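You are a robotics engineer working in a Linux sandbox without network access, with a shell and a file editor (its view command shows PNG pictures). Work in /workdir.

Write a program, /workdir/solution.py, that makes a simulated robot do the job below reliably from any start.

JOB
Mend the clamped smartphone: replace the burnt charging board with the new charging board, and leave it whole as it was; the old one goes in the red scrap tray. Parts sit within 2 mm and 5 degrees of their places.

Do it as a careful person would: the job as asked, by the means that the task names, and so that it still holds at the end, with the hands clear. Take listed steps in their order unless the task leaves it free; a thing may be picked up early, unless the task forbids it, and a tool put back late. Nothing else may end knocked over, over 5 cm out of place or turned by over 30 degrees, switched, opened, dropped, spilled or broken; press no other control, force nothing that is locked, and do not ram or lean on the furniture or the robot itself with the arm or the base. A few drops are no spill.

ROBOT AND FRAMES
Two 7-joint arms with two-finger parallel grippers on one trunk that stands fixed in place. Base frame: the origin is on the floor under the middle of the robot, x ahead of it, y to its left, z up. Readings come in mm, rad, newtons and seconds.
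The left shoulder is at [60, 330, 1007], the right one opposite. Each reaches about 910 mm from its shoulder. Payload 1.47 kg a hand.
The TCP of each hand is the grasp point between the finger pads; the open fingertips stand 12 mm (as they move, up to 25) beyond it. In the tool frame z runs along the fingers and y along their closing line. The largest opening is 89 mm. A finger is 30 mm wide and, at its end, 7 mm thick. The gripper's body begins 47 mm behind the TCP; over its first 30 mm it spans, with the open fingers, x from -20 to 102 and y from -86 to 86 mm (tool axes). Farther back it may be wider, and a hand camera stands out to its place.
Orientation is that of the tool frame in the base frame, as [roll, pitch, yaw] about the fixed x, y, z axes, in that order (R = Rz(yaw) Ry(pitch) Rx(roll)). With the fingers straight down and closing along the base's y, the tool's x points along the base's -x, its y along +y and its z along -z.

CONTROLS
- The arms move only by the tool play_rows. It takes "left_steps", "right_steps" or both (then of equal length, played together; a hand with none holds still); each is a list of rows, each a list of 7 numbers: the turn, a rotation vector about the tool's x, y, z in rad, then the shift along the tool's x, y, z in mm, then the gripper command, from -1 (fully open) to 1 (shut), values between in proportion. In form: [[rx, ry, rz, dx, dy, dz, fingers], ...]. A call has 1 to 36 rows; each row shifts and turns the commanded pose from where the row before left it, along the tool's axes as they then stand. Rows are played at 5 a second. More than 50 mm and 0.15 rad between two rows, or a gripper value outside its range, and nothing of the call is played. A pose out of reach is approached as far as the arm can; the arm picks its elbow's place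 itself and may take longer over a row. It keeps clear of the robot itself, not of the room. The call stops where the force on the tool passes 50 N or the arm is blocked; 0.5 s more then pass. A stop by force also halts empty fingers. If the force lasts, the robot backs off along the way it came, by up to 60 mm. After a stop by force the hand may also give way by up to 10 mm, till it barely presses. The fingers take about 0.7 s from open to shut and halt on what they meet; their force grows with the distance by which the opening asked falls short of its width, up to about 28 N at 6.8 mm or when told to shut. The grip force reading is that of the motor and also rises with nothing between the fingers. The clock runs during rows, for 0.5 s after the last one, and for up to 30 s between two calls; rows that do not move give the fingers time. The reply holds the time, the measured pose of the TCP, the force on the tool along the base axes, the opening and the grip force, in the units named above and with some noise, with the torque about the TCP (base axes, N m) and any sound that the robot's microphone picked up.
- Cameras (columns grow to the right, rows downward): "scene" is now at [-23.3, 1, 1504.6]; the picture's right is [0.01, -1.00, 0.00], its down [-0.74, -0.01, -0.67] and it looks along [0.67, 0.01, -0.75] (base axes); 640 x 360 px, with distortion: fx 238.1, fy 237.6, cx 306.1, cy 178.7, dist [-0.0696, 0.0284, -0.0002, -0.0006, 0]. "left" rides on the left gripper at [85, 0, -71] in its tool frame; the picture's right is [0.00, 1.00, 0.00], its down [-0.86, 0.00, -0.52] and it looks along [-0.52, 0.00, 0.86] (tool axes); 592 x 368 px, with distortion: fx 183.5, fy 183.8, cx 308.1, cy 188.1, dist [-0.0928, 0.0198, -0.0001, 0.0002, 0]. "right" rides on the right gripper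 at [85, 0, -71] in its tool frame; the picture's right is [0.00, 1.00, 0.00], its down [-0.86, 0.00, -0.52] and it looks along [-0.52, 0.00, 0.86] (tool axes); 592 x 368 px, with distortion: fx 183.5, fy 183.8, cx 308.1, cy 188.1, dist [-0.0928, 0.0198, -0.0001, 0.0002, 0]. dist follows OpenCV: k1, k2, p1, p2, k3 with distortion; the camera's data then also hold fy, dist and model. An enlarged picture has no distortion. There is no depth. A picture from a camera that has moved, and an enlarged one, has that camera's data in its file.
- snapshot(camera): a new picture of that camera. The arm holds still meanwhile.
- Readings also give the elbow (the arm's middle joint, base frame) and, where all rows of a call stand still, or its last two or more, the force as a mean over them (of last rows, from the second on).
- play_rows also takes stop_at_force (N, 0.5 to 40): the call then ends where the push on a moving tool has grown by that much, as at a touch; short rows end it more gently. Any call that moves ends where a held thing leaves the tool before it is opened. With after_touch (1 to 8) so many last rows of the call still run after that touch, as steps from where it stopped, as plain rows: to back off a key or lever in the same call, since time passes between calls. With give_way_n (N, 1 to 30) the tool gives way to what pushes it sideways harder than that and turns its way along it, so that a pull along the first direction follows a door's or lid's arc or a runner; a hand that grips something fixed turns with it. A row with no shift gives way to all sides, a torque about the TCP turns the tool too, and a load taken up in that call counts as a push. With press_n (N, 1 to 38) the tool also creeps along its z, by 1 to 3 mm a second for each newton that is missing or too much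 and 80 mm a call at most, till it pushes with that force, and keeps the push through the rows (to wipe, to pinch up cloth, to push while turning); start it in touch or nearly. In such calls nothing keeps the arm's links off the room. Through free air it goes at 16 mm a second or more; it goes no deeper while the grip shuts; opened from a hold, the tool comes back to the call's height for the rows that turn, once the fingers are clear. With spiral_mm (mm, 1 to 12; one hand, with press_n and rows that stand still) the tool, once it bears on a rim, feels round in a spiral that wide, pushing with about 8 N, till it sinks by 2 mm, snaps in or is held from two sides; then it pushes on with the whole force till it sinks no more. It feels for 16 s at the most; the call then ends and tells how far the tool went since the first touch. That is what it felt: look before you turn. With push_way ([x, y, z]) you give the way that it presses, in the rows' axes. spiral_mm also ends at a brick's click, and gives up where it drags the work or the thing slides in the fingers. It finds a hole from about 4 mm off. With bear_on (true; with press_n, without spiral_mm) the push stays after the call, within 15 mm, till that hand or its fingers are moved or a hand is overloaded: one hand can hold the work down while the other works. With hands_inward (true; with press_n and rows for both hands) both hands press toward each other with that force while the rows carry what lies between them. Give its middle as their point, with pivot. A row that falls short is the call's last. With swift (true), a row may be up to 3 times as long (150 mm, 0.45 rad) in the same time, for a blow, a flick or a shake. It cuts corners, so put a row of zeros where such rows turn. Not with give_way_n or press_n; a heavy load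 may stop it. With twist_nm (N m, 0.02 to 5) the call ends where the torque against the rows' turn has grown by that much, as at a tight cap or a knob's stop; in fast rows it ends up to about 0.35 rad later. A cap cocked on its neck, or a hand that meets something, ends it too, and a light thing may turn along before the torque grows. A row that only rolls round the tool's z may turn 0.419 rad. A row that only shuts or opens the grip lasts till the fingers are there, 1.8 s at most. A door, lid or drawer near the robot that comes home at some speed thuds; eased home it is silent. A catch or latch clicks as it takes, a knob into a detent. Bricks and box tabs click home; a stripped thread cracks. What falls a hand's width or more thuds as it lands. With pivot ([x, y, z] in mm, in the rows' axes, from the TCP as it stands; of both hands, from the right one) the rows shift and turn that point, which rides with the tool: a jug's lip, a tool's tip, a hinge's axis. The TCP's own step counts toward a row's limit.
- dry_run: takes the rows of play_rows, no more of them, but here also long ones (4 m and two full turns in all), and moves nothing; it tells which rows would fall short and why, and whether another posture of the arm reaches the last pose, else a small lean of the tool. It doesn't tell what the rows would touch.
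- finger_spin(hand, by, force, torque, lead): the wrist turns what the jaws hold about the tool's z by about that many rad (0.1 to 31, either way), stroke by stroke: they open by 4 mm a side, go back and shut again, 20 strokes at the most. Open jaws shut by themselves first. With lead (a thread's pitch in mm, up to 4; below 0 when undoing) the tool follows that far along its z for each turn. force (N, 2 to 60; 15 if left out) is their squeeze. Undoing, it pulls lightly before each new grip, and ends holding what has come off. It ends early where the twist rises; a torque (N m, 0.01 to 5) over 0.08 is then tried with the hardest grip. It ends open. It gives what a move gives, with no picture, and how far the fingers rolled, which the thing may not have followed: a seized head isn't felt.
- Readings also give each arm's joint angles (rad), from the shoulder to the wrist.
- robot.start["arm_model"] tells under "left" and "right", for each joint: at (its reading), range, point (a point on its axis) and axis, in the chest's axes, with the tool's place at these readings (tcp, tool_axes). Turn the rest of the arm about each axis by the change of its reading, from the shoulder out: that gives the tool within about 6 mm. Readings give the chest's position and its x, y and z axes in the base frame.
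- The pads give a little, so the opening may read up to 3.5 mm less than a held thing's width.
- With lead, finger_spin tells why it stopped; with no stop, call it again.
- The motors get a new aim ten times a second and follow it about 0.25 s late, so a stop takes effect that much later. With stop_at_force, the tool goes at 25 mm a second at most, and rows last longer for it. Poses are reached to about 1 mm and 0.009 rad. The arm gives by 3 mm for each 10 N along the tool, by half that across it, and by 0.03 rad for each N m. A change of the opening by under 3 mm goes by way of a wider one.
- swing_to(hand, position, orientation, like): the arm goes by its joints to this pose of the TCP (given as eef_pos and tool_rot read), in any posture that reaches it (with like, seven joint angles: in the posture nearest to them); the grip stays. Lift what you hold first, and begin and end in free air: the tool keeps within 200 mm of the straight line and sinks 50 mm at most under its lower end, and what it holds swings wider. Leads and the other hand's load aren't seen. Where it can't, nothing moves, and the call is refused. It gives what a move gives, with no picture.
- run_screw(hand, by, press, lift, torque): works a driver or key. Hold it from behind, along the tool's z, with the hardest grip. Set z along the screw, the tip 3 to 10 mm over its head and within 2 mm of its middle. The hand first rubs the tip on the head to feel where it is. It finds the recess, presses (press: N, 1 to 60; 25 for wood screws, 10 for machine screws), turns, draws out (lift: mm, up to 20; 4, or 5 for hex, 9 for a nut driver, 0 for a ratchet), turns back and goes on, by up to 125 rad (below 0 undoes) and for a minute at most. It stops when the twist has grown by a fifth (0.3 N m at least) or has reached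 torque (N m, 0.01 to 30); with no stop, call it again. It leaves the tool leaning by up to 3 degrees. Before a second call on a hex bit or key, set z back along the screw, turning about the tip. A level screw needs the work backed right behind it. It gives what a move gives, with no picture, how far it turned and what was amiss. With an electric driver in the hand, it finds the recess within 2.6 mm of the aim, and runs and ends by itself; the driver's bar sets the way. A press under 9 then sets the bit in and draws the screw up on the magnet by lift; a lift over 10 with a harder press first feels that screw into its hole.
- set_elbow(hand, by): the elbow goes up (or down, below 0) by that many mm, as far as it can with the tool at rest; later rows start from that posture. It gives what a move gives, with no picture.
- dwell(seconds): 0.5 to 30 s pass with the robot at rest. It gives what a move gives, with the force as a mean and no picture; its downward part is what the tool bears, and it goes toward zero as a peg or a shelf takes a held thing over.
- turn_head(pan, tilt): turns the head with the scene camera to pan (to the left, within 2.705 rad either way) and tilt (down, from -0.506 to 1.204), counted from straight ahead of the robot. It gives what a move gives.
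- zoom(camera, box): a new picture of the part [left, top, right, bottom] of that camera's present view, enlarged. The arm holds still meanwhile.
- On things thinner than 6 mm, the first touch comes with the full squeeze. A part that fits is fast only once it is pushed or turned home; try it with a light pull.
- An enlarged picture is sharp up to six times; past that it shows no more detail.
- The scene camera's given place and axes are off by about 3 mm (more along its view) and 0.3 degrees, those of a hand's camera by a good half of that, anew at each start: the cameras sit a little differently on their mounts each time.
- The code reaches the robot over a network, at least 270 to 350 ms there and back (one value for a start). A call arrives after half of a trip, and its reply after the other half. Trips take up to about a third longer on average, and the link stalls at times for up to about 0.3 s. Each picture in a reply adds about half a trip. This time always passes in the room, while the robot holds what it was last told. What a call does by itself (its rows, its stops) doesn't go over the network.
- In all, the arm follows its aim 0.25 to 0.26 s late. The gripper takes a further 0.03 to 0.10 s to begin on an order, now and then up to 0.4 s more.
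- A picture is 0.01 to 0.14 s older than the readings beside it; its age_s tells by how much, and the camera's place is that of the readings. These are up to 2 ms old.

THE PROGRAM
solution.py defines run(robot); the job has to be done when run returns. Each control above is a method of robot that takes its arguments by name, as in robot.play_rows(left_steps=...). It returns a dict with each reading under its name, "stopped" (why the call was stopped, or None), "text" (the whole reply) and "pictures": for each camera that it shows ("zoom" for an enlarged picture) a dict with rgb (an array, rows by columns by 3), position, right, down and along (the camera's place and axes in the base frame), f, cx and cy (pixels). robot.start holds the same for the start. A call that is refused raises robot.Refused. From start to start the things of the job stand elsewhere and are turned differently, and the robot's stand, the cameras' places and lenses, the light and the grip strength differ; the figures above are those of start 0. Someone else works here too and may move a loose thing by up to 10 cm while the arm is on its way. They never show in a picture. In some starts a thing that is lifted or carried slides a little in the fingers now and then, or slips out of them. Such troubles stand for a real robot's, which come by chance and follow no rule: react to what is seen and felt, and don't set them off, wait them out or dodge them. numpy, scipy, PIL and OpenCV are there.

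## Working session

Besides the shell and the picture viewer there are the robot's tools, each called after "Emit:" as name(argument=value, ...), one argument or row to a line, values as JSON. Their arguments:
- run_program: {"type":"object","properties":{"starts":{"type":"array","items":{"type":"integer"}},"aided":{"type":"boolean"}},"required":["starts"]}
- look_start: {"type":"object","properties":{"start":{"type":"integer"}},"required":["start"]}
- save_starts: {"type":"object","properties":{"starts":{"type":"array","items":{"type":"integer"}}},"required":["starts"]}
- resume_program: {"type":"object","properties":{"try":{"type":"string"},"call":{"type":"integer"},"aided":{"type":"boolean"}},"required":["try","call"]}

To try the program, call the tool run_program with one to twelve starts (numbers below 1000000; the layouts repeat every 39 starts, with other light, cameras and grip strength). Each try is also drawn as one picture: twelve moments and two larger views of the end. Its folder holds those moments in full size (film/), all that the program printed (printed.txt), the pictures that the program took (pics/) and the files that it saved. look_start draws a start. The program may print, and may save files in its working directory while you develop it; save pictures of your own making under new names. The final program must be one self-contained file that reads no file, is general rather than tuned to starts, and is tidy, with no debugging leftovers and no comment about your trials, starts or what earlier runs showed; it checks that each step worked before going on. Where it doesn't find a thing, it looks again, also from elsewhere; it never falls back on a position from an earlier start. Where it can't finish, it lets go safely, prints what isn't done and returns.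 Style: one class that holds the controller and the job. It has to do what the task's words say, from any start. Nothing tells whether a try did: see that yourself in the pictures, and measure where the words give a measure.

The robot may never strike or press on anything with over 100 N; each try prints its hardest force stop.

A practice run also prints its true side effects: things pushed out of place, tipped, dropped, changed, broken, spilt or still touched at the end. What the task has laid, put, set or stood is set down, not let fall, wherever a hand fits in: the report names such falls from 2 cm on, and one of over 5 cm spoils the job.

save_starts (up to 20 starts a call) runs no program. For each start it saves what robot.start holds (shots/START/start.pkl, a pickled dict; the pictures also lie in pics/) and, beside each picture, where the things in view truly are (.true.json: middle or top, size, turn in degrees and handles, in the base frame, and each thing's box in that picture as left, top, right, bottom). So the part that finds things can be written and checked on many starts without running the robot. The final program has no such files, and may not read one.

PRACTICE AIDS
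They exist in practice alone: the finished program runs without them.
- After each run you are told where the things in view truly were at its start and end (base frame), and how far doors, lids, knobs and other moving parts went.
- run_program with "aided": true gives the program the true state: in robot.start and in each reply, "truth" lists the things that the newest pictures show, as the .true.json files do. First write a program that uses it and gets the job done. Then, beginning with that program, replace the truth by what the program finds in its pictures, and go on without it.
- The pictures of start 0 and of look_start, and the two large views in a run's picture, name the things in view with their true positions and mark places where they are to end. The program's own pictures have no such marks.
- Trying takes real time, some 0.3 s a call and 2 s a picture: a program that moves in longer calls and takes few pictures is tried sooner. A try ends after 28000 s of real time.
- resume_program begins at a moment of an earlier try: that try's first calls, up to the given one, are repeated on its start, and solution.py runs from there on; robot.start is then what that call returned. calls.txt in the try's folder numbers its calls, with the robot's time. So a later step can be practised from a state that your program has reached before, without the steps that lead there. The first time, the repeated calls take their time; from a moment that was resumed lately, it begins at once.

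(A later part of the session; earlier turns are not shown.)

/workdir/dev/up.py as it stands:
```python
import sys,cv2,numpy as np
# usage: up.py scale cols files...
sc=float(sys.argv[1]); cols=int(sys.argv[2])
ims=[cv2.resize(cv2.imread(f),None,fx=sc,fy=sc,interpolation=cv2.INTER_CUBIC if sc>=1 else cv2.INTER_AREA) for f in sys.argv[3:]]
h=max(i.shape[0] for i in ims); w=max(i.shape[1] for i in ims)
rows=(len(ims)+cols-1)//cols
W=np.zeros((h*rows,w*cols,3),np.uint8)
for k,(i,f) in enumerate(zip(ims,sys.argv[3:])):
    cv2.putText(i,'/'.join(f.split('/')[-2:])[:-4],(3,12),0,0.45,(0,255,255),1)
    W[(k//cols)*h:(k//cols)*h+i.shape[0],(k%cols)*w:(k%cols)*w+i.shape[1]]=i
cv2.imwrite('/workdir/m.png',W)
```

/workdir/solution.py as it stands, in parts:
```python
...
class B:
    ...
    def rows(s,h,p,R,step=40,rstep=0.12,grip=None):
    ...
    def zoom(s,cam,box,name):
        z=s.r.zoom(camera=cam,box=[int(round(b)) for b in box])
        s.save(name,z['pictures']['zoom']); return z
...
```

View /workdir/m.png

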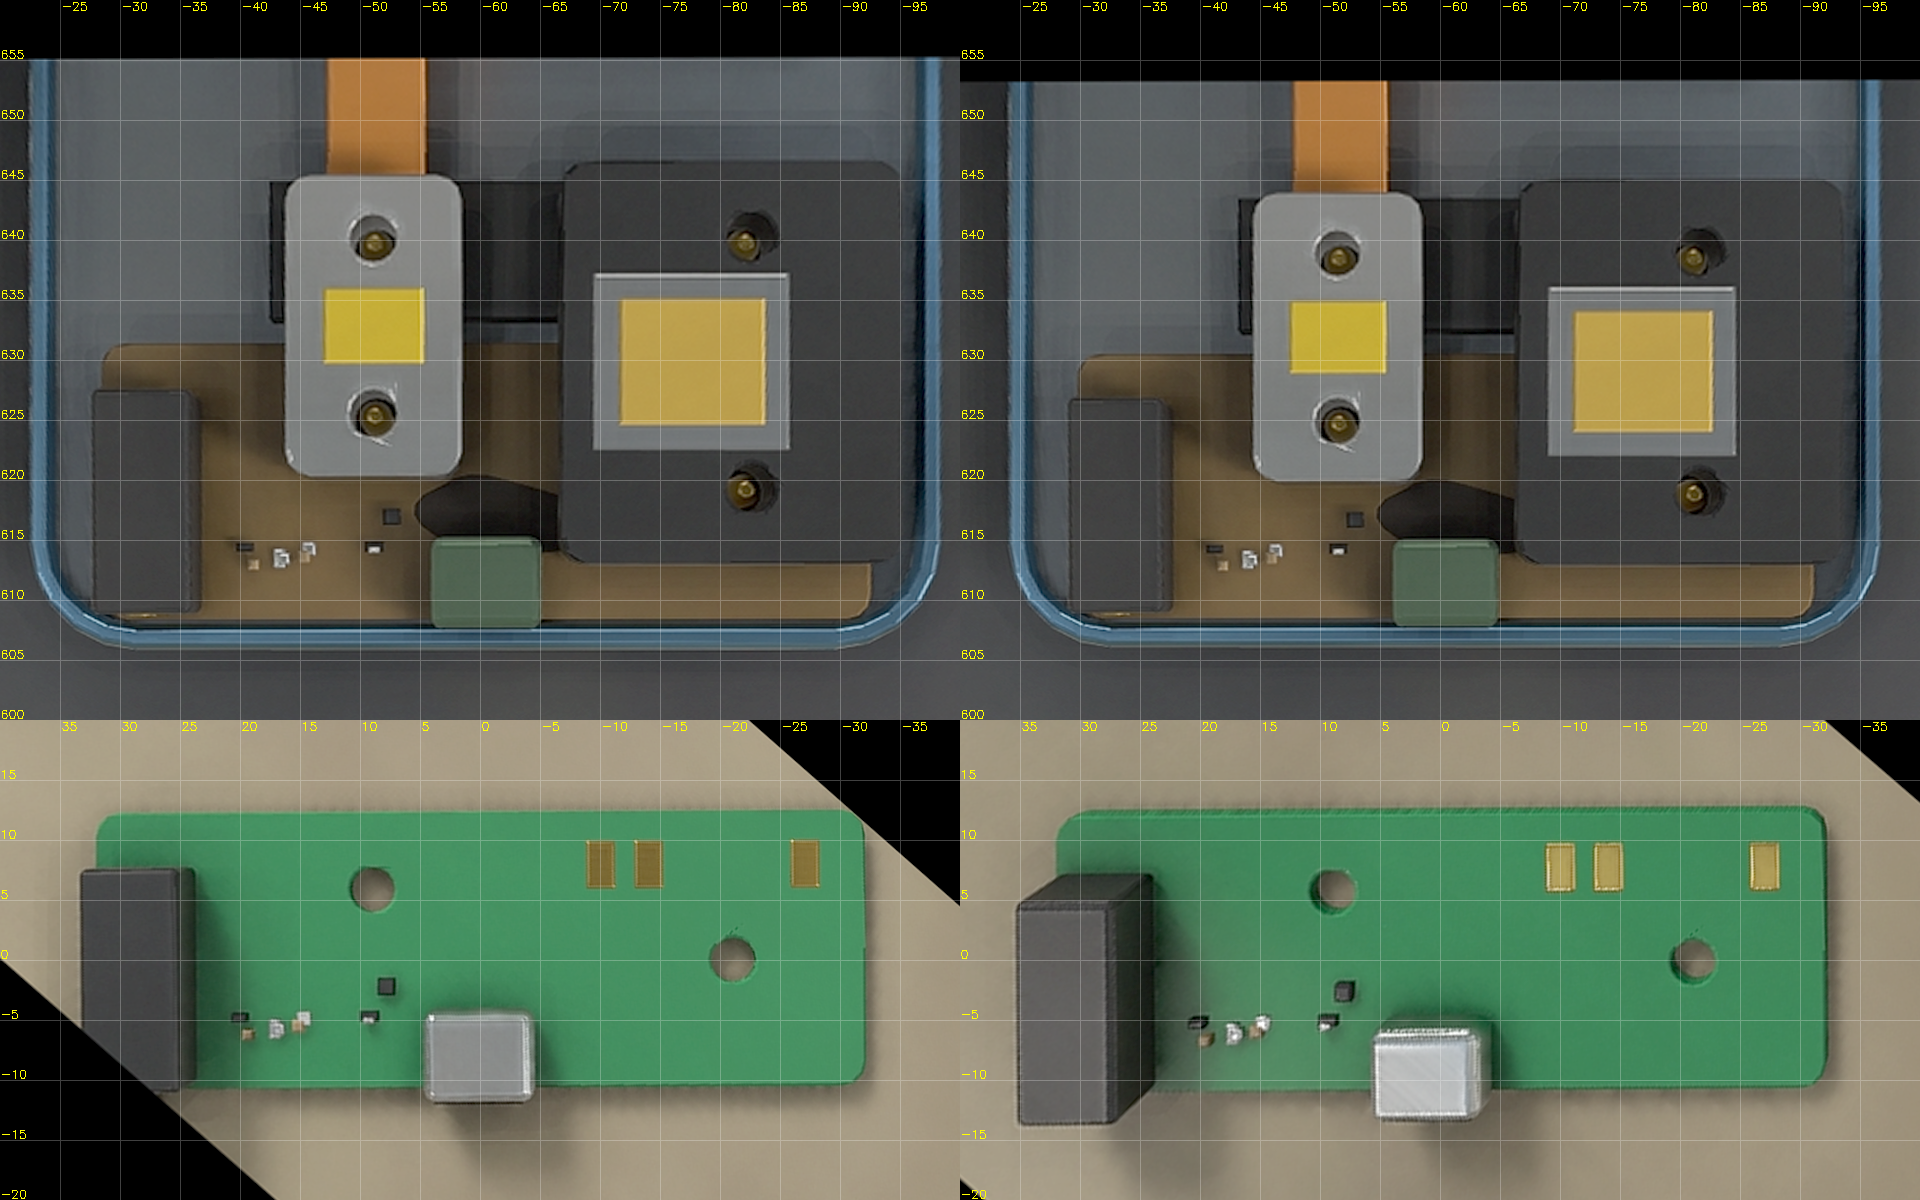

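```bash
cd /workdir; cat > dev/ctl.py <<'EOF'
import numpy as np, cv2, pickle, json
from scipy.spatial.transform import Rotation as Rot
np.set_printoptions(suppress=True,precision=2,linewidth=200)
def down(yaw=0.0):
    return Rot.from_euler('z',yaw).as_matrix() @ np.diag([-1.0,1.0,-1.0])
def tip(gap): return 25.3-54.7+np.sqrt(54.7**2-(gap/2-9)**2)
def proj(pic,P):
    P=np.atleast_2d(P)-pic['position']
    x=P@pic['right']/(P@pic['along']); y=P@pic['down']/(P@pic['along'])
    if 'dist' in pic and pic['dist'] is not None:
        k1,k2,p1,p2,k3=pic['dist']; r2=x*x+y*y; k=1+k1*r2+k2*r2**2+k3*r2**3
        x,y=x*k+2*p1*x*y+p2*(r2+2*x*x), y*k+p1*(r2+2*y*y)+2*p2*x*y
    return np.c_[pic['cx']+pic['f']*x,pic['cy']+pic.get('fy',pic['f'])*y]
class C:
    def __init__(s, robot):
        s.r=robot; s.last=robot.start; s.g={'left':-1.0,'right':-1.0}
        s.aim={h:s.pose(h) for h in s.g}
        s.cal={}
        for h in s.g:
            if h in robot.start.get('pictures',{}):
                st=robot.start['pictures'][h]; p,R=s.pose(h)
                s.cal[h]=(st,R.T@(st['position']-p),[R.T@st[k] for k in('right','down','along')])
    def pose(s,h):
        return np.array(s.last[h+'_eef_pos'],float), Rot.from_euler('xyz',s.last[h+'_tool_rot']).as_matrix()
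    def path(s,h,way,step=40,rstep=0.12,rest=1,say=True,**kw):
        p0,R0=s.aim[h]; rows=[]
        for p,R in way:
            p=np.array(p,float); R=R0 if R is None else R
            rv=Rot.from_matrix(R0.T@R).as_rotvec()
            n=int(max(1,np.ceil(np.linalg.norm(p-p0)/step),np.ceil(np.linalg.norm(rv)/rstep)))
            Rc=R0
            for i in range(n):
                rows.append([float(x) for x in [*(rv/n),*(Rc.T@(p-p0)/n),s.g[h]]])
                Rc=Rc@Rot.from_rotvec(rv/n).as_matrix()
            p0,R0=p,R
        rows+=[[0,0,0,0,0,0,s.g[h]]]*rest
        for i in range(0,len(rows),36):
            s.last=s.r.play_rows(**{h+'_steps':rows[i:i+36]},**kw)
            if s.last['stopped']: break
        s.aim[h]=(p0,R0)
        if s.last['stopped'] or np.linalg.norm(s.pose(h)[0]-p0)>4: s.aim[h]=(s.pose(h)[0],R0)
        if say: s.say(h,f'to {p0}')
        return s.last
    def say(s,h,t):
        L=s.last
        extra=[l for l in L['text'].split('\n') if not l.startswith(('left','right','clock','chest','head'))]
        print(L['clock'],t,'->',L[h+'_eef_pos'],L[h+'_tool_rot'],'F',L[h+'_ft_force'],'T',L[h+'_torque'],'gap',L[h+'_finger_gap'],L[h+'_grip_force'],extra)
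    def move(s,h,p,R=None,**kw): return s.path(h,[(p,R)],**kw)
    def settle(s,h,p,R=None,tol=0.3):
        p=np.array(p,float); s.move(h,p,R,say=False); errs=[]
        for i in range(8):
            e=p-s.pose(h)[0]; errs.append(round(float(np.linalg.norm(e[:2])),2))
            if np.linalg.norm(e[:2])<tol: break
            q=s.aim[h][0]+0.6*e
            s.path(h,[(q+[0,0,2.5],None),(q,None)],say=False)
        R=s.aim[h][1]
        s.say(h,f'settle {p} {errs}')
        return s.aim[h][0]-s.pose(h)[0]
    def fingers(s,h,gap,n=4):
        s.g[h]=float(np.clip(1-gap/44.5,-1,1)); s.last=s.r.play_rows(**{h+'_steps':[[0,0,0,0,0,0,s.g[h]]]*n}); s.say(h,f'fingers {gap}')
    def rel(s,h,d,**kw): return s.move(h,s.aim[h][0]+np.array(d,float),**kw)
    def save(s,name,pic,h=None):
        cv2.imwrite(name+'.png',pic['rgb'][:,:,::-1])
        if h in s.g: pic=dict(pic,tcp=s.pose(h),gap=s.last[h+'_finger_gap'])
        pickle.dump(pic,open(name+'.pkl','wb'))
    def look(s,cam,P,half,name):
        if cam not in s.cal:
            st=s.r.snapshot(camera=cam)['pictures'][cam]; p,R=s.pose(cam)
            s.cal[cam]=(st,R.T@(st['position']-p),[R.T@st[k] for k in('right','down','along')])
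        st,o,ax=s.cal[cam]; p,R=s.pose(cam)
        pic=dict(st); pic['position']=p+R@o
        for k,a in zip(('right','down','along'),ax): pic[k]=R@a
        u=proj(pic,np.array(P,float))[0]
        z=s.r.zoom(camera=cam,box=[int(b) for b in [max(0,u[0]-half),max(0,u[1]-half*0.62),min(591,u[0]+half),min(367,u[1]+half*0.62)]])
        s.save(name,z['pictures']['zoom'],cam)
        if 'truth' in z: print([(t['name'][:9],t['centre'],t['yaw'],t['tilt'],t['foot_top_z']) for t in z['truth'] if t['name'][:3] in('new','ste','bla','bur')])
EOF
cat dev/ctl.py > solution.py; cat >> solution.py <<'EOF'
def run(robot):
    c=C(robot); h='right'
    c.move('left',[400,300,1050],down())
    c.move(h,[600,-100,900],down(-np.pi/2))
    def take(name,xy,z,yaw,opening,w):
        c.fingers(h,opening)
        c.move(h,[*xy,z+tip(w)+25],down(yaw))
        c.settle(h,[*xy,z+tip(w)+7])
        c.look(h,[*xy,763],60,name+'0')
        c.rel(h,[0,0,-7],step=1,stop_at_force=4)
        c.fingers(h,0,n=5)
        c.look(h,[*xy,763],60,name+'1')
        for i in range(5): c.rel(h,[0,0,1.2],rest=2)
        c.rel(h,[0,0,12],step=4)
        c.look(h,[*xy,778],60,name+'2')
    def put(name,xy,z,yaw,opening,w):
        c.move(h,[*xy,c.aim[h][0][2]],down(yaw),step=20)
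        c.settle(h,[*xy,z+tip(w)+7])
        c.rel(h,[0,0,-9],step=1,stop_at_force=3)
        c.fingers(h,opening)
        c.look(h,[*xy,z],60,name+'3')
        c.move(h,[*xy,810],step=10)
    take('ring',[628.7,-81.5],762.3,-np.pi/2,36.5,32)
    put('ring',[560,-100],741.3,-np.pi/2,40,32)
    take('clip',[642.7,-51.4],763.3,0,20,14)
    put('clip',[570,-30],742.3,0,22,14)
    take('old',[618,-32.3],762.4,0,13,7.5)
    c.look(h,[620,-60,761],70,'old2b')
    put('old',[560,60],742.4,0,15,7.5)
    c.move(h,[690,-60,810],down())
    c.look(h,[628,-60,761],80,'pins0')
    c.move(h,[620,-60,800],down())
    c.look(h,[628,-66,761],45,'pins1')
EOF
```

```text
(no output)
```

Emit:
run_program(
  starts=[0],
  aided=true,
)

```text
start 0: the program ran to its end; ended at 139 s after 90 calls; force stops 0; side effects: none; picture: runs/006_start0/film.png
truly, at the start (base frame, mm): new charging board middle [566.0, -270.0, 743.0], turned 131.0 degrees; steel flex clip middle [632.0, -51.0, 764.0], turned -90.0 degrees; black ringer module middle [629.0, -79.0, 764.0], turned -90.0 degrees; burnt charging board middle [620.0, -60.0, 763.0], turned -90.0 degrees; scrap top [670.0, 210.0, 744.0], turned -90.0 degrees; red scrap tray middle [670.0, 210.0, 750.0], turned -90.0 degrees; board rest middle [650.0, -250.0, 744.0], turned -90.0 degrees; battery drawer middle [689.0, 492.0, 1017.0], slid to -0.0 (shut 0.0, open 115.0); sim tray drawer middle [689.0, 492.0, 955.0], slid to 0.0 (shut 0.0, open 115.0)
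truly, at the end (base frame, mm): new charging board middle [566.0, -270.0, 743.0], turned 131.0 degrees; steel flex clip middle [559.0, -30.0, 742.0], turned -90.0 degrees; black ringer module middle [560.0, -98.0, 742.0], turned -90.0 degrees; burnt charging board middle [563.0, 33.0, 743.0], turned -90.0 degrees; scrap top [670.0, 210.0, 744.0], turned -90.0 degrees; board rest middle [650.0, -250.0, 744.0], turned -90.0 degrees; phone leaflet middle [856.0, -100.0, 882.0], turned -92.0 degrees; red scrap tray middle [670.0, 210.0, 750.0], turned -90.0 degrees; battery drawer middle [689.0, 492.0, 1017.0], slid to -0.0 (shut 0.0, open 115.0); sim tray drawer middle [689.0, 492.0, 955.0], slid to 0.0 (shut 0.0, open 115.0); lens drawer middle [689.0, 492.0, 893.0], slid to 0.0 (shut 0.0, open 115.0); sub board drawer middle [689.0, 592.0, 1017.0], slid to 0.0 (shut 0.0, open 115.0); motor drawer middle [689.0, 592.0, 955.0], slid to -0.0 (shut 0.0, open 115.0); shield drawer middle [689.0, 592.0, 893.0], slid to -0.0 (shut 0.0, open 115.0)
truly, parts that move: battery drawer slides from 0 (shut) to 115 (open) mm: -0 at the start, -0 to -0 on the way, -0 at the end; sim tray drawer slides from 0 (shut) to 115 (open) mm: 0 at the start, 0 to 0 on the way, 0 at the end; lens drawer slides from 0 (shut) to 115 (open) mm: 0 at the start, 0 to 0 on the way, 0 at the end; motor drawer slides from 0 (shut) to 115 (open) mm: -0 at the start, -0 to -0 on the way, -0 at the end; shield drawer slides from 0 (shut) to 115 (open) mm: -0 at the start, -0 to -0 on the way, -0 at the end; sub board drawer slides from 0 (shut) to 115 (open) mm: 0 at the start, 0 to 0 on the way, 0 at the end
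 27.6 []
121.8 to [618.06 -32.12 805.44] -> [618.2, -32.1, 805.4] [3.141, 0.0, 3.138] F [-0.1, -0.3, 0.2] T [-0.01, 0.03, 0.01] gap 7.7 27.3 []
[('new charg', [566.0, -270.0, 743.0], 131.0, 0, [740.0, 746.0]), ('steel fle', [559.0, -30.0, 742.0], -90.0, 0, [740.0, 744.0]), ('black rin', [560.0, -98.0, 742.0], -90.0, 0, [740.0, 745.0]), ('burnt cha', [620.0, -60.0, 781.0], -90.0, 0, [778.0, 784.0])]
[('new charg', [566.0, -270.0, 743.0], 131.0, 0, [740.0, 746.0]), ('steel fle', [559.0, -30.0, 742.0], -90.0, 0, [740.0, 744.0]), ('black rin', [560.0, -98.0, 742.0], -90.0, 0, [740.0, 745.0]), ('burnt cha', [620.0, -60.0, 781.0], -90.0, 0, [778.0, 784.0])]
125.2 to [560.    60.   805.44] -> [559.2, 60.8, 805.2] [3.141, 0.0, 3.14] F [0.4, 0.5, -0.4] T [0.0, 0.01, -0.02] gap 7.7 27.9 []
126.4 settle [560.    60.   774.45] [0.28] -> [559.8, 60.2, 774.0] [3.141, 0.0, 3.138] F [-0.6, 0.3, 0.4] T [-0.01, 0.03, -0.01] gap 7.7 27.9 []
129.3 to [560.    60.   765.45] -> [560.9, 60.5, 767.4] [3.141, 0.0, 3.138] F [-0.3, 0.5, 1.0] T [0.0, -0.02, 0.0] gap 7.7 28.1 ["stopped in row 10 (right hand): the force on the tool changed by as much as was asked; the commanded pose now lies on the row's line, as far along as the tool got"]
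131.2 fingers 15 -> [561.0, 60.6, 767.4] [3.141, 0.0, 3.138] F [-0.6, -0.1, 0.0] T [-0.03, 0.01, 0.03] gap 15.2 0.1 []
[('new charg', [566.0, -270.0, 743.0], 131.0, 0, [740.0, 746.0]), ('steel fle', [559.0, -30.0, 742.0], -90.0, 0, [740.0, 744.0]), ('black rin', [560.0, -98.0, 742.0], -90.0, 0, [740.0, 745.0]), ('burnt cha', [563.0, 33.0, 743.0], -90.0, 0, [740.0, 746.0])]
133.8 to [560.  60. 810.] -> [559.9, 59.6, 810.0] [3.141, 0.0, 3.14] F [-0.1, 0.5, 0.8] T [0.0, 0.01, -0.01] gap 15.2 0.1 []
136.0 to [690. -60. 810.] -> [689.6, -60.7, 809.5] [3.141, 0.0, 3.14] F [1.0, 0.7, -0.2] T [-0.03, 0.03, 0.01] gap 15.2 0.1 []
[('new charg', [566.0, -270.0, 743.0], 131.0, 0, [740.0, 746.0]), ('steel fle', [559.0, -30.0, 742.0], -90.0, 0, [740.0, 744.0]), ('black rin', [560.0, -98.0, 742.0], -90.0, 0, [740.0, 745.0]), ('burnt cha', [563.0, 33.0, 743.0], -90.0, 0, [740.0, 746.0])]
138.0 to [620. -60. 800.] -> [618.6, -61.0, 800.0] [3.141, 0.0, 3.138] F [0.0, -0.6, 0.2] T [0.0, 0.02, -0.05] gap 15.2 0.1 []
[('new charg', [566.0, -270.0, 743.0], 131.0, 0, [740.0, 746.0]), ('steel fle', [559.0, -30.0, 742.0], -90.0, 0, [740.0, 744.0]), ('black rin', [560.0, -98.0, 742.0], -90.0, 0, [740.0, 745.0]), ('burnt cha', [563.0, 33.0, 743.0], -90.0, 0, [740.0, 746.0])]
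```

```bash
cd /workdir; grep -v "^\[(" runs/006_start0/printed.txt | sed 's/\[[-0-9.]*, [-0-9.]*, [-0-9.]*\] F/F/; s/  */ /g' | cut -c1-175; python3 dev/up.py 1.0 3 runs/006_start0/{ring0,ring1,ring2,clip0,clip1,clip2,old0,old2b,old3,pins0,pins1,clip3}.png
```

```text
1.9 to [ 400. 300. 1050.] -> [400.3, 300.2, 1050.1] F [0.0, 0.4, 0.3] T [0.03, 0.01, 0.01] gap 89.1 0.1 []
5.8 to [ 600. -100. 900.] -> [600.5, -100.4, 900.7] F [0.8, 0.0, -0.9] T [0.01, 0.0, 0.04] gap 88.9 0.2 []
7.8 fingers 36.5 -> [600.3, -100.5, 900.7] F [0.1, 0.0, 0.4] T [-0.02, 0.01, 0.0] gap 36.6 0.0 []
9.5 to [628.7 -81.5 812.15] -> [629.1, -82.0, 811.9] F [0.0, 0.7, 0.0] T [-0.02, -0.02, -0.02] gap 36.6 0.0 []
22.4 settle [628.7 -81.5 794.15] [1.08, 0.45, 0.32, 0.41, 0.41, 0.7, 0.5, 0.61] -> [628.8, -81.9, 794.0] F [-0.1, -0.5, -0.6] T [-0.04, 0.0, -0.03] gap 36.6 0.1 []
25.4 to [628.16 -81.2 787.03] -> [628.2, -81.0, 787.6] F [0.0, -0.7, 0.3] T [-0.02, -0.01, 0.02] gap 36.6 0.2 []
27.5 fingers 0 -> [628.4, -81.1, 787.9] F [0.9, -0.6, -0.8] T [0.03, 0.0, 0.03] gap 31.9 27.8 ['heard: pop']
29.5 to [628.16 -81.2 788.23] -> [628.4, -81.0, 789.2] F [-0.1, 0.0, 0.0] T [-0.01, 0.01, 0.01] gap 31.9 27.6 []
30.9 to [628.16 -81.2 789.43] -> [628.3, -81.0, 790.2] F [0.2, -0.1, 0.0] T [0.02, -0.04, -0.04] gap 31.9 27.9 []
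32.4 to [628.16 -81.2 790.63] -> [628.4, -81.0, 791.3] F [-0.6, -0.5, -0.4] T [0.0, 0.01, 0.0] gap 31.9 27.7 []
33.9 to [628.16 -81.2 791.83] -> [628.4, -80.9, 792.2] F [-1.0, -0.5, 0.8] T [0.01, -0.01, -0.02] gap 31.9 28.1 []
35.3 to [628.16 -81.2 793.03] -> [628.6, -81.1, 793.5] F [-0.1, -0.3, 0.1] T [0.02, 0.04, -0.01] gap 31.9 28.2 []
37.0 to [628.16 -81.2 805.03] -> [628.0, -81.7, 804.7] F [-0.3, 0.2, -0.5] T [0.04, 0.0, 0.02] gap 31.9 27.7 []
39.4 to [ 560. -100. 805.03] -> [560.3, -100.0, 805.3] F [-0.5, 0.6, -0.1] T [0.0, 0.02, -0.03] gap 31.9 27.8 []
43.6 settle [ 560. -100. 773.15] [0.4, 0.42, 0.1] -> [560.0, -99.9, 773.6] F [0.4, 0.1, -0.8] T [-0.03, -0.03, 0.01] gap 31.9 27.7 []
46.2 to [ 560.42 -100.18 763.91] -> [560.4, -99.7, 766.8] F [0.2, -0.8, -0.7] T [0.01, 0.0, 0.01] gap 31.9 28.2 ["stopped in row 9 (right hand): the force on the tool changed 
48.1 fingers 40 -> [560.4, -99.6, 766.8] F [0.0, -0.6, 1.1] T [0.01, 0.0, -0.01] gap 40.0 0.0 []
50.7 to [ 560. -100. 810.] -> [559.8, -101.2, 810.2] F [-0.1, -0.1, -0.6] T [-0.01, 0.06, 0.0] gap 40.0 0.1 []
52.5 fingers 20 -> [559.8, -101.2, 810.0] F [-0.1, -0.3, -0.6] T [0.03, 0.0, -0.01] gap 20.1 0.0 []
56.4 to [642.7 -51.4 813.56] -> [642.7, -52.2, 813.8] F [-0.2, -0.1, -0.9] T [0.02, 0.01, -0.03] gap 20.1 0.2 []
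67.9 settle [642.7 -51.4 795.56] [0.57, 0.58, 0.54, 0.64, 0.64, 0.3, 0.32, 0.3] -> [643.0, -51.4, 795.9] F [0.0, 0.2, -0.2] T [0.01, 0.01, 0.03] gap 20.1 0.1 []
70.9 to [642.52 -50.86 787.99] -> [642.8, -52.4, 788.4] F [0.7, 0.6, -0.1] T [0.0, -0.01, 0.04] gap 20.1 0.1 []
73.2 fingers 0 -> [642.6, -51.1, 788.5] F [0.2, 2.2, -0.4] T [0.08, -0.01, 0.01] gap 14.2 28.3 []
75.2 to [642.52 -50.86 789.19] -> [642.6, -51.1, 788.5] F [2.8, 1.9, -1.3] T [0.08, -0.05, -0.02] gap 14.2 28.2 []
76.7 to [642.52 -50.86 790.39] -> [642.6, -51.1, 788.5] F [2.0, 2.7, -2.4] T [0.06, -0.07, 0.04] gap 14.2 27.9 []
78.1 to [642.52 -50.86 791.59] -> [642.5, -51.7, 791.2] F [0.0, 0.5, -0.6] T [0.0, -0.01, -0.01] gap 14.2 27.8 ['heard: pop']
79.6 to [642.52 -50.86 792.79] -> [642.4, -51.5, 793.3] F [-0.1, 0.1, 0.1] T [0.0, -0.04, 0.0] gap 14.2 27.8 []
81.0 to [642.52 -50.86 793.99] -> [642.4, -51.6, 794.1] F [0.7, -0.7, -0.1] T [-0.02, 0.0, 0.0] gap 14.2 28.2 []
82.7 to [642.52 -50.86 805.99] -> [642.2, -51.8, 806.7] F [0.8, 0.3, -0.3] T [0.0, -0.02, 0.0] gap 14.2 27.9 []
85.1 to [570. -30. 805.99] -> [570.4, -30.2, 805.6] F [-0.1, 0.0, 0.4] T [-0.01, -0.03, -0.03] gap 14.2 27.5 []
89.3 settle [570. -30. 774.56] [0.9, 0.32, 0.22] -> [570.2, -29.9, 775.5] F [0.4, -0.1, -0.3] T [0.02, 0.01, 0.0] gap 14.2 27.8 []
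92.2 to [569.82 -29.52 765.7 ] -> [569.9, -30.0, 767.2] F [-0.3, 0.3, -0.4] T [-0.04, -0.01, -0.01] gap 14.2 28.0 ["stopped in row 10 (right hand): the force on the tool chang
94.1 fingers 22 -> [569.9, -30.0, 767.2] F [0.3, 0.5, 1.2] T [0.0, 0.02, -0.02] gap 21.8 0.1 []
96.7 to [570. -30. 810.] -> [569.9, -30.4, 810.0] F [-1.7, 0.4, 0.5] T [0.03, 0.02, 0.0] gap 21.8 0.0 []
98.6 fingers 13 -> [569.9, -30.2, 809.9] F [-0.6, -0.3, -0.9] T [0.0, 0.02, 0.01] gap 12.3 0.0 []
100.0 to [618. -32.3 812.45] -> [617.6, -32.1, 812.0] F [-0.4, -0.4, -0.8] T [0.0, 0.01, -0.01] gap 12.3 0.0 []
107.1 settle [618. -32.3 794.45] [0.54, 0.61, 0.72, 0.63, 0.1] -> [617.9, -32.3, 794.6] F [-0.3, 0.9, 0.5] T [-0.02, 0.03, -0.03] gap 12.3 0.0 []
110.1 to [618.06 -32.12 787.44] -> [617.6, -32.2, 787.5] F [-0.1, -0.1, -0.2] T [-0.03, -0.02, 0.0] gap 12.3 0.1 []
112.2 fingers 0 -> [617.6, -32.2, 787.5] F [-0.1, 0.3, 1.5] T [-0.01, 0.03, 0.01] gap 7.7 27.9 []
114.2 to [618.06 -32.12 788.64] -> [617.5, -32.3, 788.3] F [-0.5, 0.0, -0.4] T [-0.02, 0.01, 0.01] gap 7.7 27.8 []
115.7 to [618.06 -32.12 789.84] -> [617.7, -32.1, 789.1] F [0.3, 1.2, 0.6] T [0.0, -0.02, -0.03] gap 7.7 28.0 []
117.1 to [618.06 -32.12 791.04] -> [617.8, -32.4, 790.4] F [0.2, -1.2, 0.8] T [0.02, 0.01, 0.0] gap 7.7 27.2 []
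118.6 to [618.06 -32.12 792.24] -> [617.7, -32.1, 791.2] F [0.3, -1.0, 0.5] T [0.02, 0.0, 0.0] gap 7.7 27.8 []
120.2 to [618.06 -32.12 793.44] -> [617.5, -32.2, 793.2] F [-0.6, 0.4, 0.2] T [0.0, 0.03, 0.01] gap 7.7 27.6 []
121.8 to [618.06 -32.12 805.44] -> [618.2, -32.1, 805.4] F [-0.1, -0.3, 0.2] T [-0.01, 0.03, 0.01] gap 7.7 27.3 []
125.2 to [560. 60. 805.44] -> [559.2, 60.8, 805.2] F [0.4, 0.5, -0.4] T [0.0, 0.01, -0.02] gap 7.7 27.9 []
126.4 settle [560. 60. 774.45] [0.28] -> [559.8, 60.2, 774.0] F [-0.6, 0.3, 0.4] T [-0.01, 0.03, -0.01] gap 7.7 27.9 []
129.3 to [560. 60. 765.45] -> [560.9, 60.5, 767.4] F [-0.3, 0.5, 1.0] T [0.0, -0.02, 0.0] gap 7.7 28.1 ["stopped in row 10 (right hand): the force on the tool changed by as mu
131.2 fingers 15 -> [561.0, 60.6, 767.4] F [-0.6, -0.1, 0.0] T [-0.03, 0.01, 0.03] gap 15.2 0.1 []
133.8 to [560. 60. 810.] -> [559.9, 59.6, 810.0] F [-0.1, 0.5, 0.8] T [0.0, 0.01, -0.01] gap 15.2 0.1 []
136.0 to [690. -60. 810.] -> [689.6, -60.7, 809.5] F [1.0, 0.7, -0.2] T [-0.03, 0.03, 0.01] gap 15.2 0.1 []
138.0 to [620. -60. 800.] -> [618.6, -61.0, 800.0] F [0.0, -0.6, 0.2] T [0.0, 0.02, -0.05] gap 15.2 0.1 []
```

View /workdir/m.png

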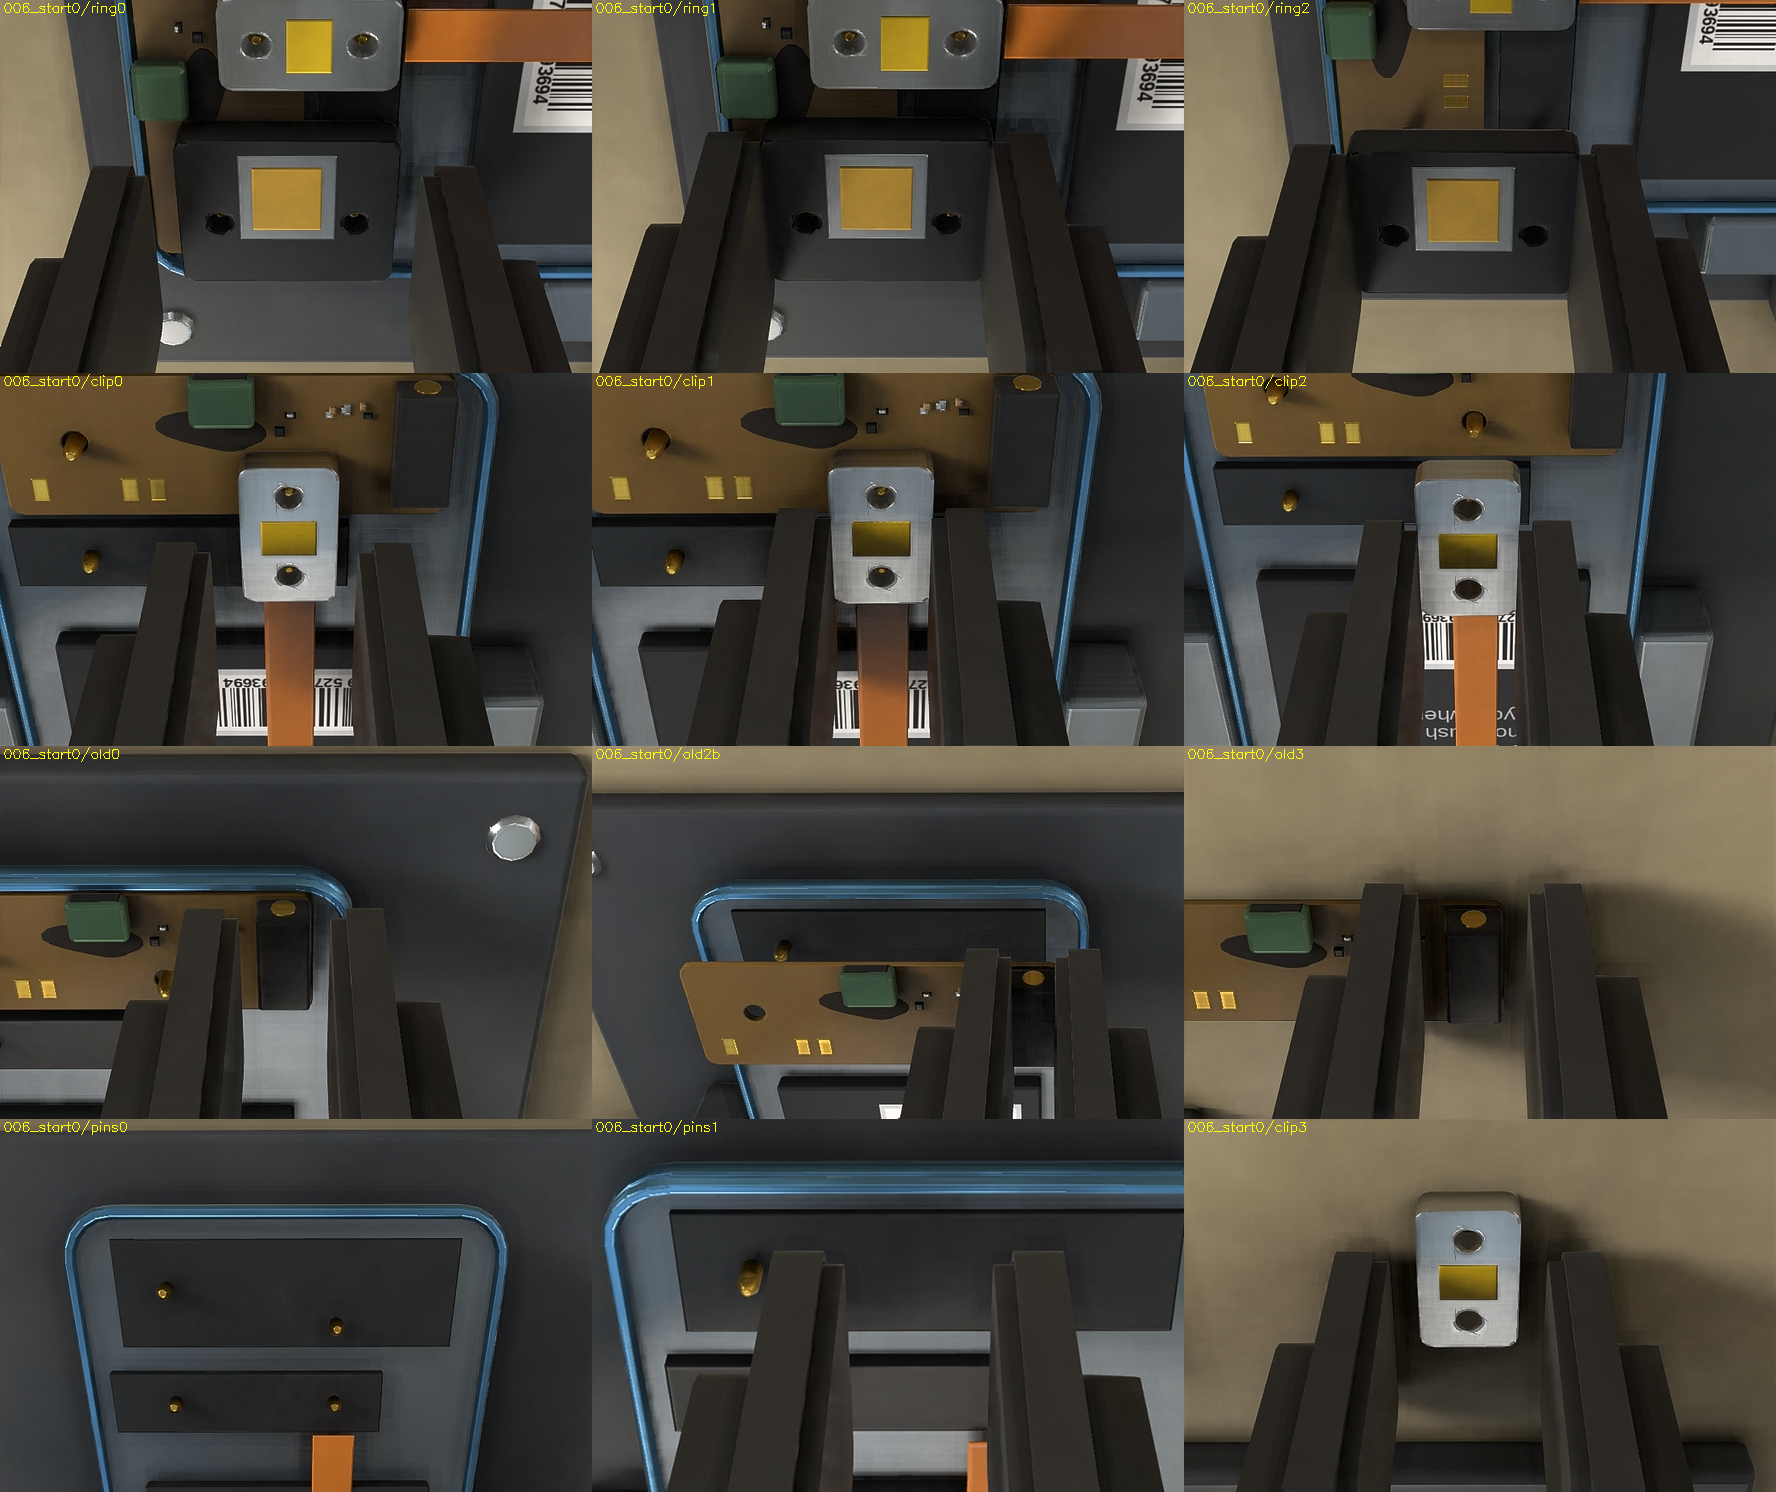

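```bash
cd /workdir; cat dev/ctl.py > solution.py; cat >> solution.py <<'EOF'
def run(robot):
    c=C(robot); h='right'
    c.g[h]=1-15/44.5
    c.aim[h]=(c.aim[h][0],down())
    def take(name,xy,z,yaw,opening,w):
        c.fingers(h,opening)
        c.move(h,[*xy,810],down(yaw))
        c.settle(h,[*xy,z+tip(w)+7])
        c.rel(h,[0,0,-7],step=1,stop_at_force=4)
        c.fingers(h,0,n=5)
        c.move(h,[*xy,805],step=8)
        c.look(h,[*xy,778],60,name+'2')
    def put(name,xy,z,yaw,opening,w,press):
        c.move(h,[*xy,c.aim[h][0][2]],down(yaw),step=20)
        c.settle(h,[*xy,z+tip(w)+5])
        c.look(h,[*xy,z],60,name+'3')
        for i in range(10):
            r=c.rel(h,[0,0,-1],rest=3)
            if r[h+'_ft_force'][2]>press: break
        c.look(h,[*xy,z],60,name+'4')
        if press>5:
            for i in range(4): c.rel(h,[0,0,1],rest=3)
        c.fingers(h,opening)
        c.move(h,[*xy,810],step=10)
        c.look(h,[*xy,z],60,name+'5')
    take('old',[561,60.6],742.4,0,13,7.5)
    put('old',[618,-32.3],762.4,0,13,7.5,4)
    take('clip',[569.9,-30.0],742.3,0,22,14)
    put('clip',[642.6,-51.3],763.3,0,19,14,10)
    take('ring',[560.4,-99.7],741.8,-np.pi/2,40,32)
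    put('ring',[628.9,-81.1],762.8,-np.pi/2,36,32,10)
EOF
```

```text
(no output)
```

Emit:
resume_program(
  try="runs/006_start0",
  call=89,
  aided=true,
)

```text
start 0: the program ran to its end; ended at 268 s after 91 calls; force stops 8, the hardest at 72 N; side effects: none; picture: runs/007_start0/film.png
truly, at the start (base frame, mm): new charging board middle [566.0, -270.0, 743.0], turned 131.0 degrees; steel flex clip middle [632.0, -51.0, 764.0], turned -90.0 degrees; black ringer module middle [629.0, -79.0, 764.0], turned -90.0 degrees; burnt charging board middle [620.0, -60.0, 763.0], turned -90.0 degrees; scrap top [670.0, 210.0, 744.0], turned -90.0 degrees; red scrap tray middle [670.0, 210.0, 750.0], turned -90.0 degrees; board rest middle [650.0, -250.0, 744.0], turned -90.0 degrees; battery drawer middle [689.0, 492.0, 1017.0], slid to -0.0 (shut 0.0, open 115.0); sim tray drawer middle [689.0, 492.0, 955.0], slid to 0.0 (shut 0.0, open 115.0)
truly, at the end (base frame, mm): new charging board middle [566.0, -270.0, 743.0], turned 131.0 degrees; steel flex clip middle [559.0, -30.0, 742.0], turned -90.0 degrees; black ringer module middle [553.0, -171.0, 742.0], turned -91.0 degrees; burnt charging board middle [633.0, -165.0, 747.0], turned 81.0 degrees; scrap top [670.0, 210.0, 744.0], turned -90.0 degrees; board rest middle [650.0, -250.0, 744.0], turned -90.0 degrees; phone leaflet middle [856.0, -100.0, 882.0], turned -92.0 degrees; red scrap tray middle [670.0, 210.0, 750.0], turned -90.0 degrees; battery drawer middle [689.0, 492.0, 1017.0], slid to -0.0 (shut 0.0, open 115.0); sim tray drawer middle [689.0, 492.0, 955.0], slid to 0.0 (shut 0.0, open 115.0); lens drawer middle [689.0, 492.0, 893.0], slid to 0.0 (shut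 0.0, open 115.0); sub board drawer middle [689.0, 592.0, 1017.0], slid to 0.0 (shut 0.0, open 115.0); motor drawer middle [689.0, 592.0, 955.0], slid to -0.0 (shut 0.0, open 115.0); shield drawer middle [689.0, 592.0, 893.0], slid to -0.0 (shut 0.0, open 115.0)
truly, parts that move: battery drawer slides from 0 (shut) to 115 (open) mm: -0 at the start, -0 to -0 on the way, -0 at the end; sim tray drawer slides from 0 (shut) to 115 (open) mm: 0 at the start, 0 to 0 on the way, 0 at the end; lens drawer slides from 0 (shut) to 115 (open) mm: 0 at the start, 0 to 0 on the way, 0 at the end; motor drawer slides from 0 (shut) to 115 (open) mm: -0 at the start, -0 to -0 on the way, -0 at the end; shield drawer slides from 0 (shut) to 115 (open) mm: -0 at the start, -0 to -0 on the way, -0 at the end; sub board drawer slides from 0 (shut) to 115 (open) mm: 0 at the start, 0 to 0 on the way, 0 at the end
 -91.0, 0, [740.0, 745.0]), ('burnt cha', [633.0, -165.0, 747.0], 81.0, 8, [740.0, 755.0])]
249.4 to [621.  -79.7 783.4] -> [621.0, -79.7, 784.4] [-2.698, 0.021, 1.642] F [-28.7, 0.7, 6.1] T [-0.04, 0.6, 0.01] gap 0.0 21.1 ['stops so far: 8, the hardest at 72 N']
251.0 to [621.  -79.7 782.4] -> [620.9, -79.7, 784.4] [-2.7, 0.021, 1.642] F [-26.3, -0.5, 6.9] T [0.03, 0.55, -0.05] gap 0.0 21.9 ['stops so far: 8, the hardest at 72 N']
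252.7 to [621.  -79.7 781.4] -> [620.9, -79.7, 784.4] [-2.7, 0.021, 1.642] F [-26.4, -0.2, 9.8] T [-0.02, 0.58, -0.07] gap 0.0 21.5 ['stops so far: 8, the hardest at 72 N']
254.3 to [621.  -79.7 780.4] -> [620.9, -79.7, 784.4] [-2.7, 0.021, 1.642] F [-26.3, -0.1, 9.6] T [-0.02, 0.6, -0.04] gap 0.0 21.4 ['stops so far: 8, the hardest at 72 N']
256.0 to [620.9 -79.7 783.4] -> [620.9, -79.7, 784.4] [-2.703, 0.021, 1.643] F [-25.9, -0.6, 10.4] T [0.0, 0.56, 0.0] gap 0.0 21.2 ['stops so far: 8, the hardest at 72 N']
[('new charg', [566.0, -270.0, 743.0], 131.0, 0, [740.0, 746.0]), ('steel fle', [559.0, -30.0, 742.0], -90.0, 0, [740.0, 744.0]), ('black rin', [553.0, -171.0, 742.0], -91.0, 0, [740.0, 745.0]), ('burnt cha', [633.0, -165.0, 747.0], 81.0, 8, [740.0, 755.0])]
258.2 to [620.9 -79.7 784.4] -> [620.9, -79.7, 784.4] [-2.703, 0.021, 1.643] F [-25.1, -0.9, 11.0] T [-0.04, 0.53, -0.02] gap 0.0 21.2 ['stops so far: 8, the hardest at 72 N']
259.9 to [620.9 -79.7 785.4] -> [620.9, -79.7, 784.4] [-2.702, 0.021, 1.644] F [-26.1, -0.6, 10.5] T [-0.02, 0.59, -0.03] gap 0.0 21.8 ['stops so far: 8, the hardest at 72 N']
261.5 to [620.9 -79.7 786.4] -> [620.9, -79.7, 784.4] [-2.7, 0.021, 1.642] F [-26.3, -1.3, 8.7] T [-0.03, 0.55, 0.01] gap 0.0 21.4 ['stops so far: 8, the hardest at 72 N']
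263.2 to [620.9 -79.7 787.4] -> [621.0, -79.7, 784.3] [-2.698, 0.021, 1.642] F [-28.1, 0.3, 7.9] T [-0.02, 0.61, -0.03] gap 0.0 21.7 ['stops so far: 8, the hardest at 72 N']
266.2 fingers 36 -> [621.0, -80.8, 785.4] [-2.695, 0.021, 1.641] F [-1.2, -0.5, 3.4] T [-0.03, 0.0, -0.01] gap 36.5 0.0 ['stops so far: 8, the hardest at 72 N']
267.4 to [628.9 -81.1 810. ] -> [631.2, -81.9, 789.6] [-2.733, 0.023, 1.641] F [-0.7, 0.3, 1.7] T [0.0, 0.01, 0.01] gap 36.5 0.0 ['stops so far: 8, the hardest at 72 N']
[('new charg', [566.0, -270.0, 743.0], 131.0, 0, [740.0, 746.0]), ('steel fle', [559.0, -30.0, 742.0], -90.0, 0, [740.0, 744.0]), ('black rin', [553.0, -171.0, 742.0], -91.0, 0, [740.0, 745.0]), ('burnt cha', [633.0, -165.0, 747.0], 81.0, 8, [740.0, 755.0])]
```

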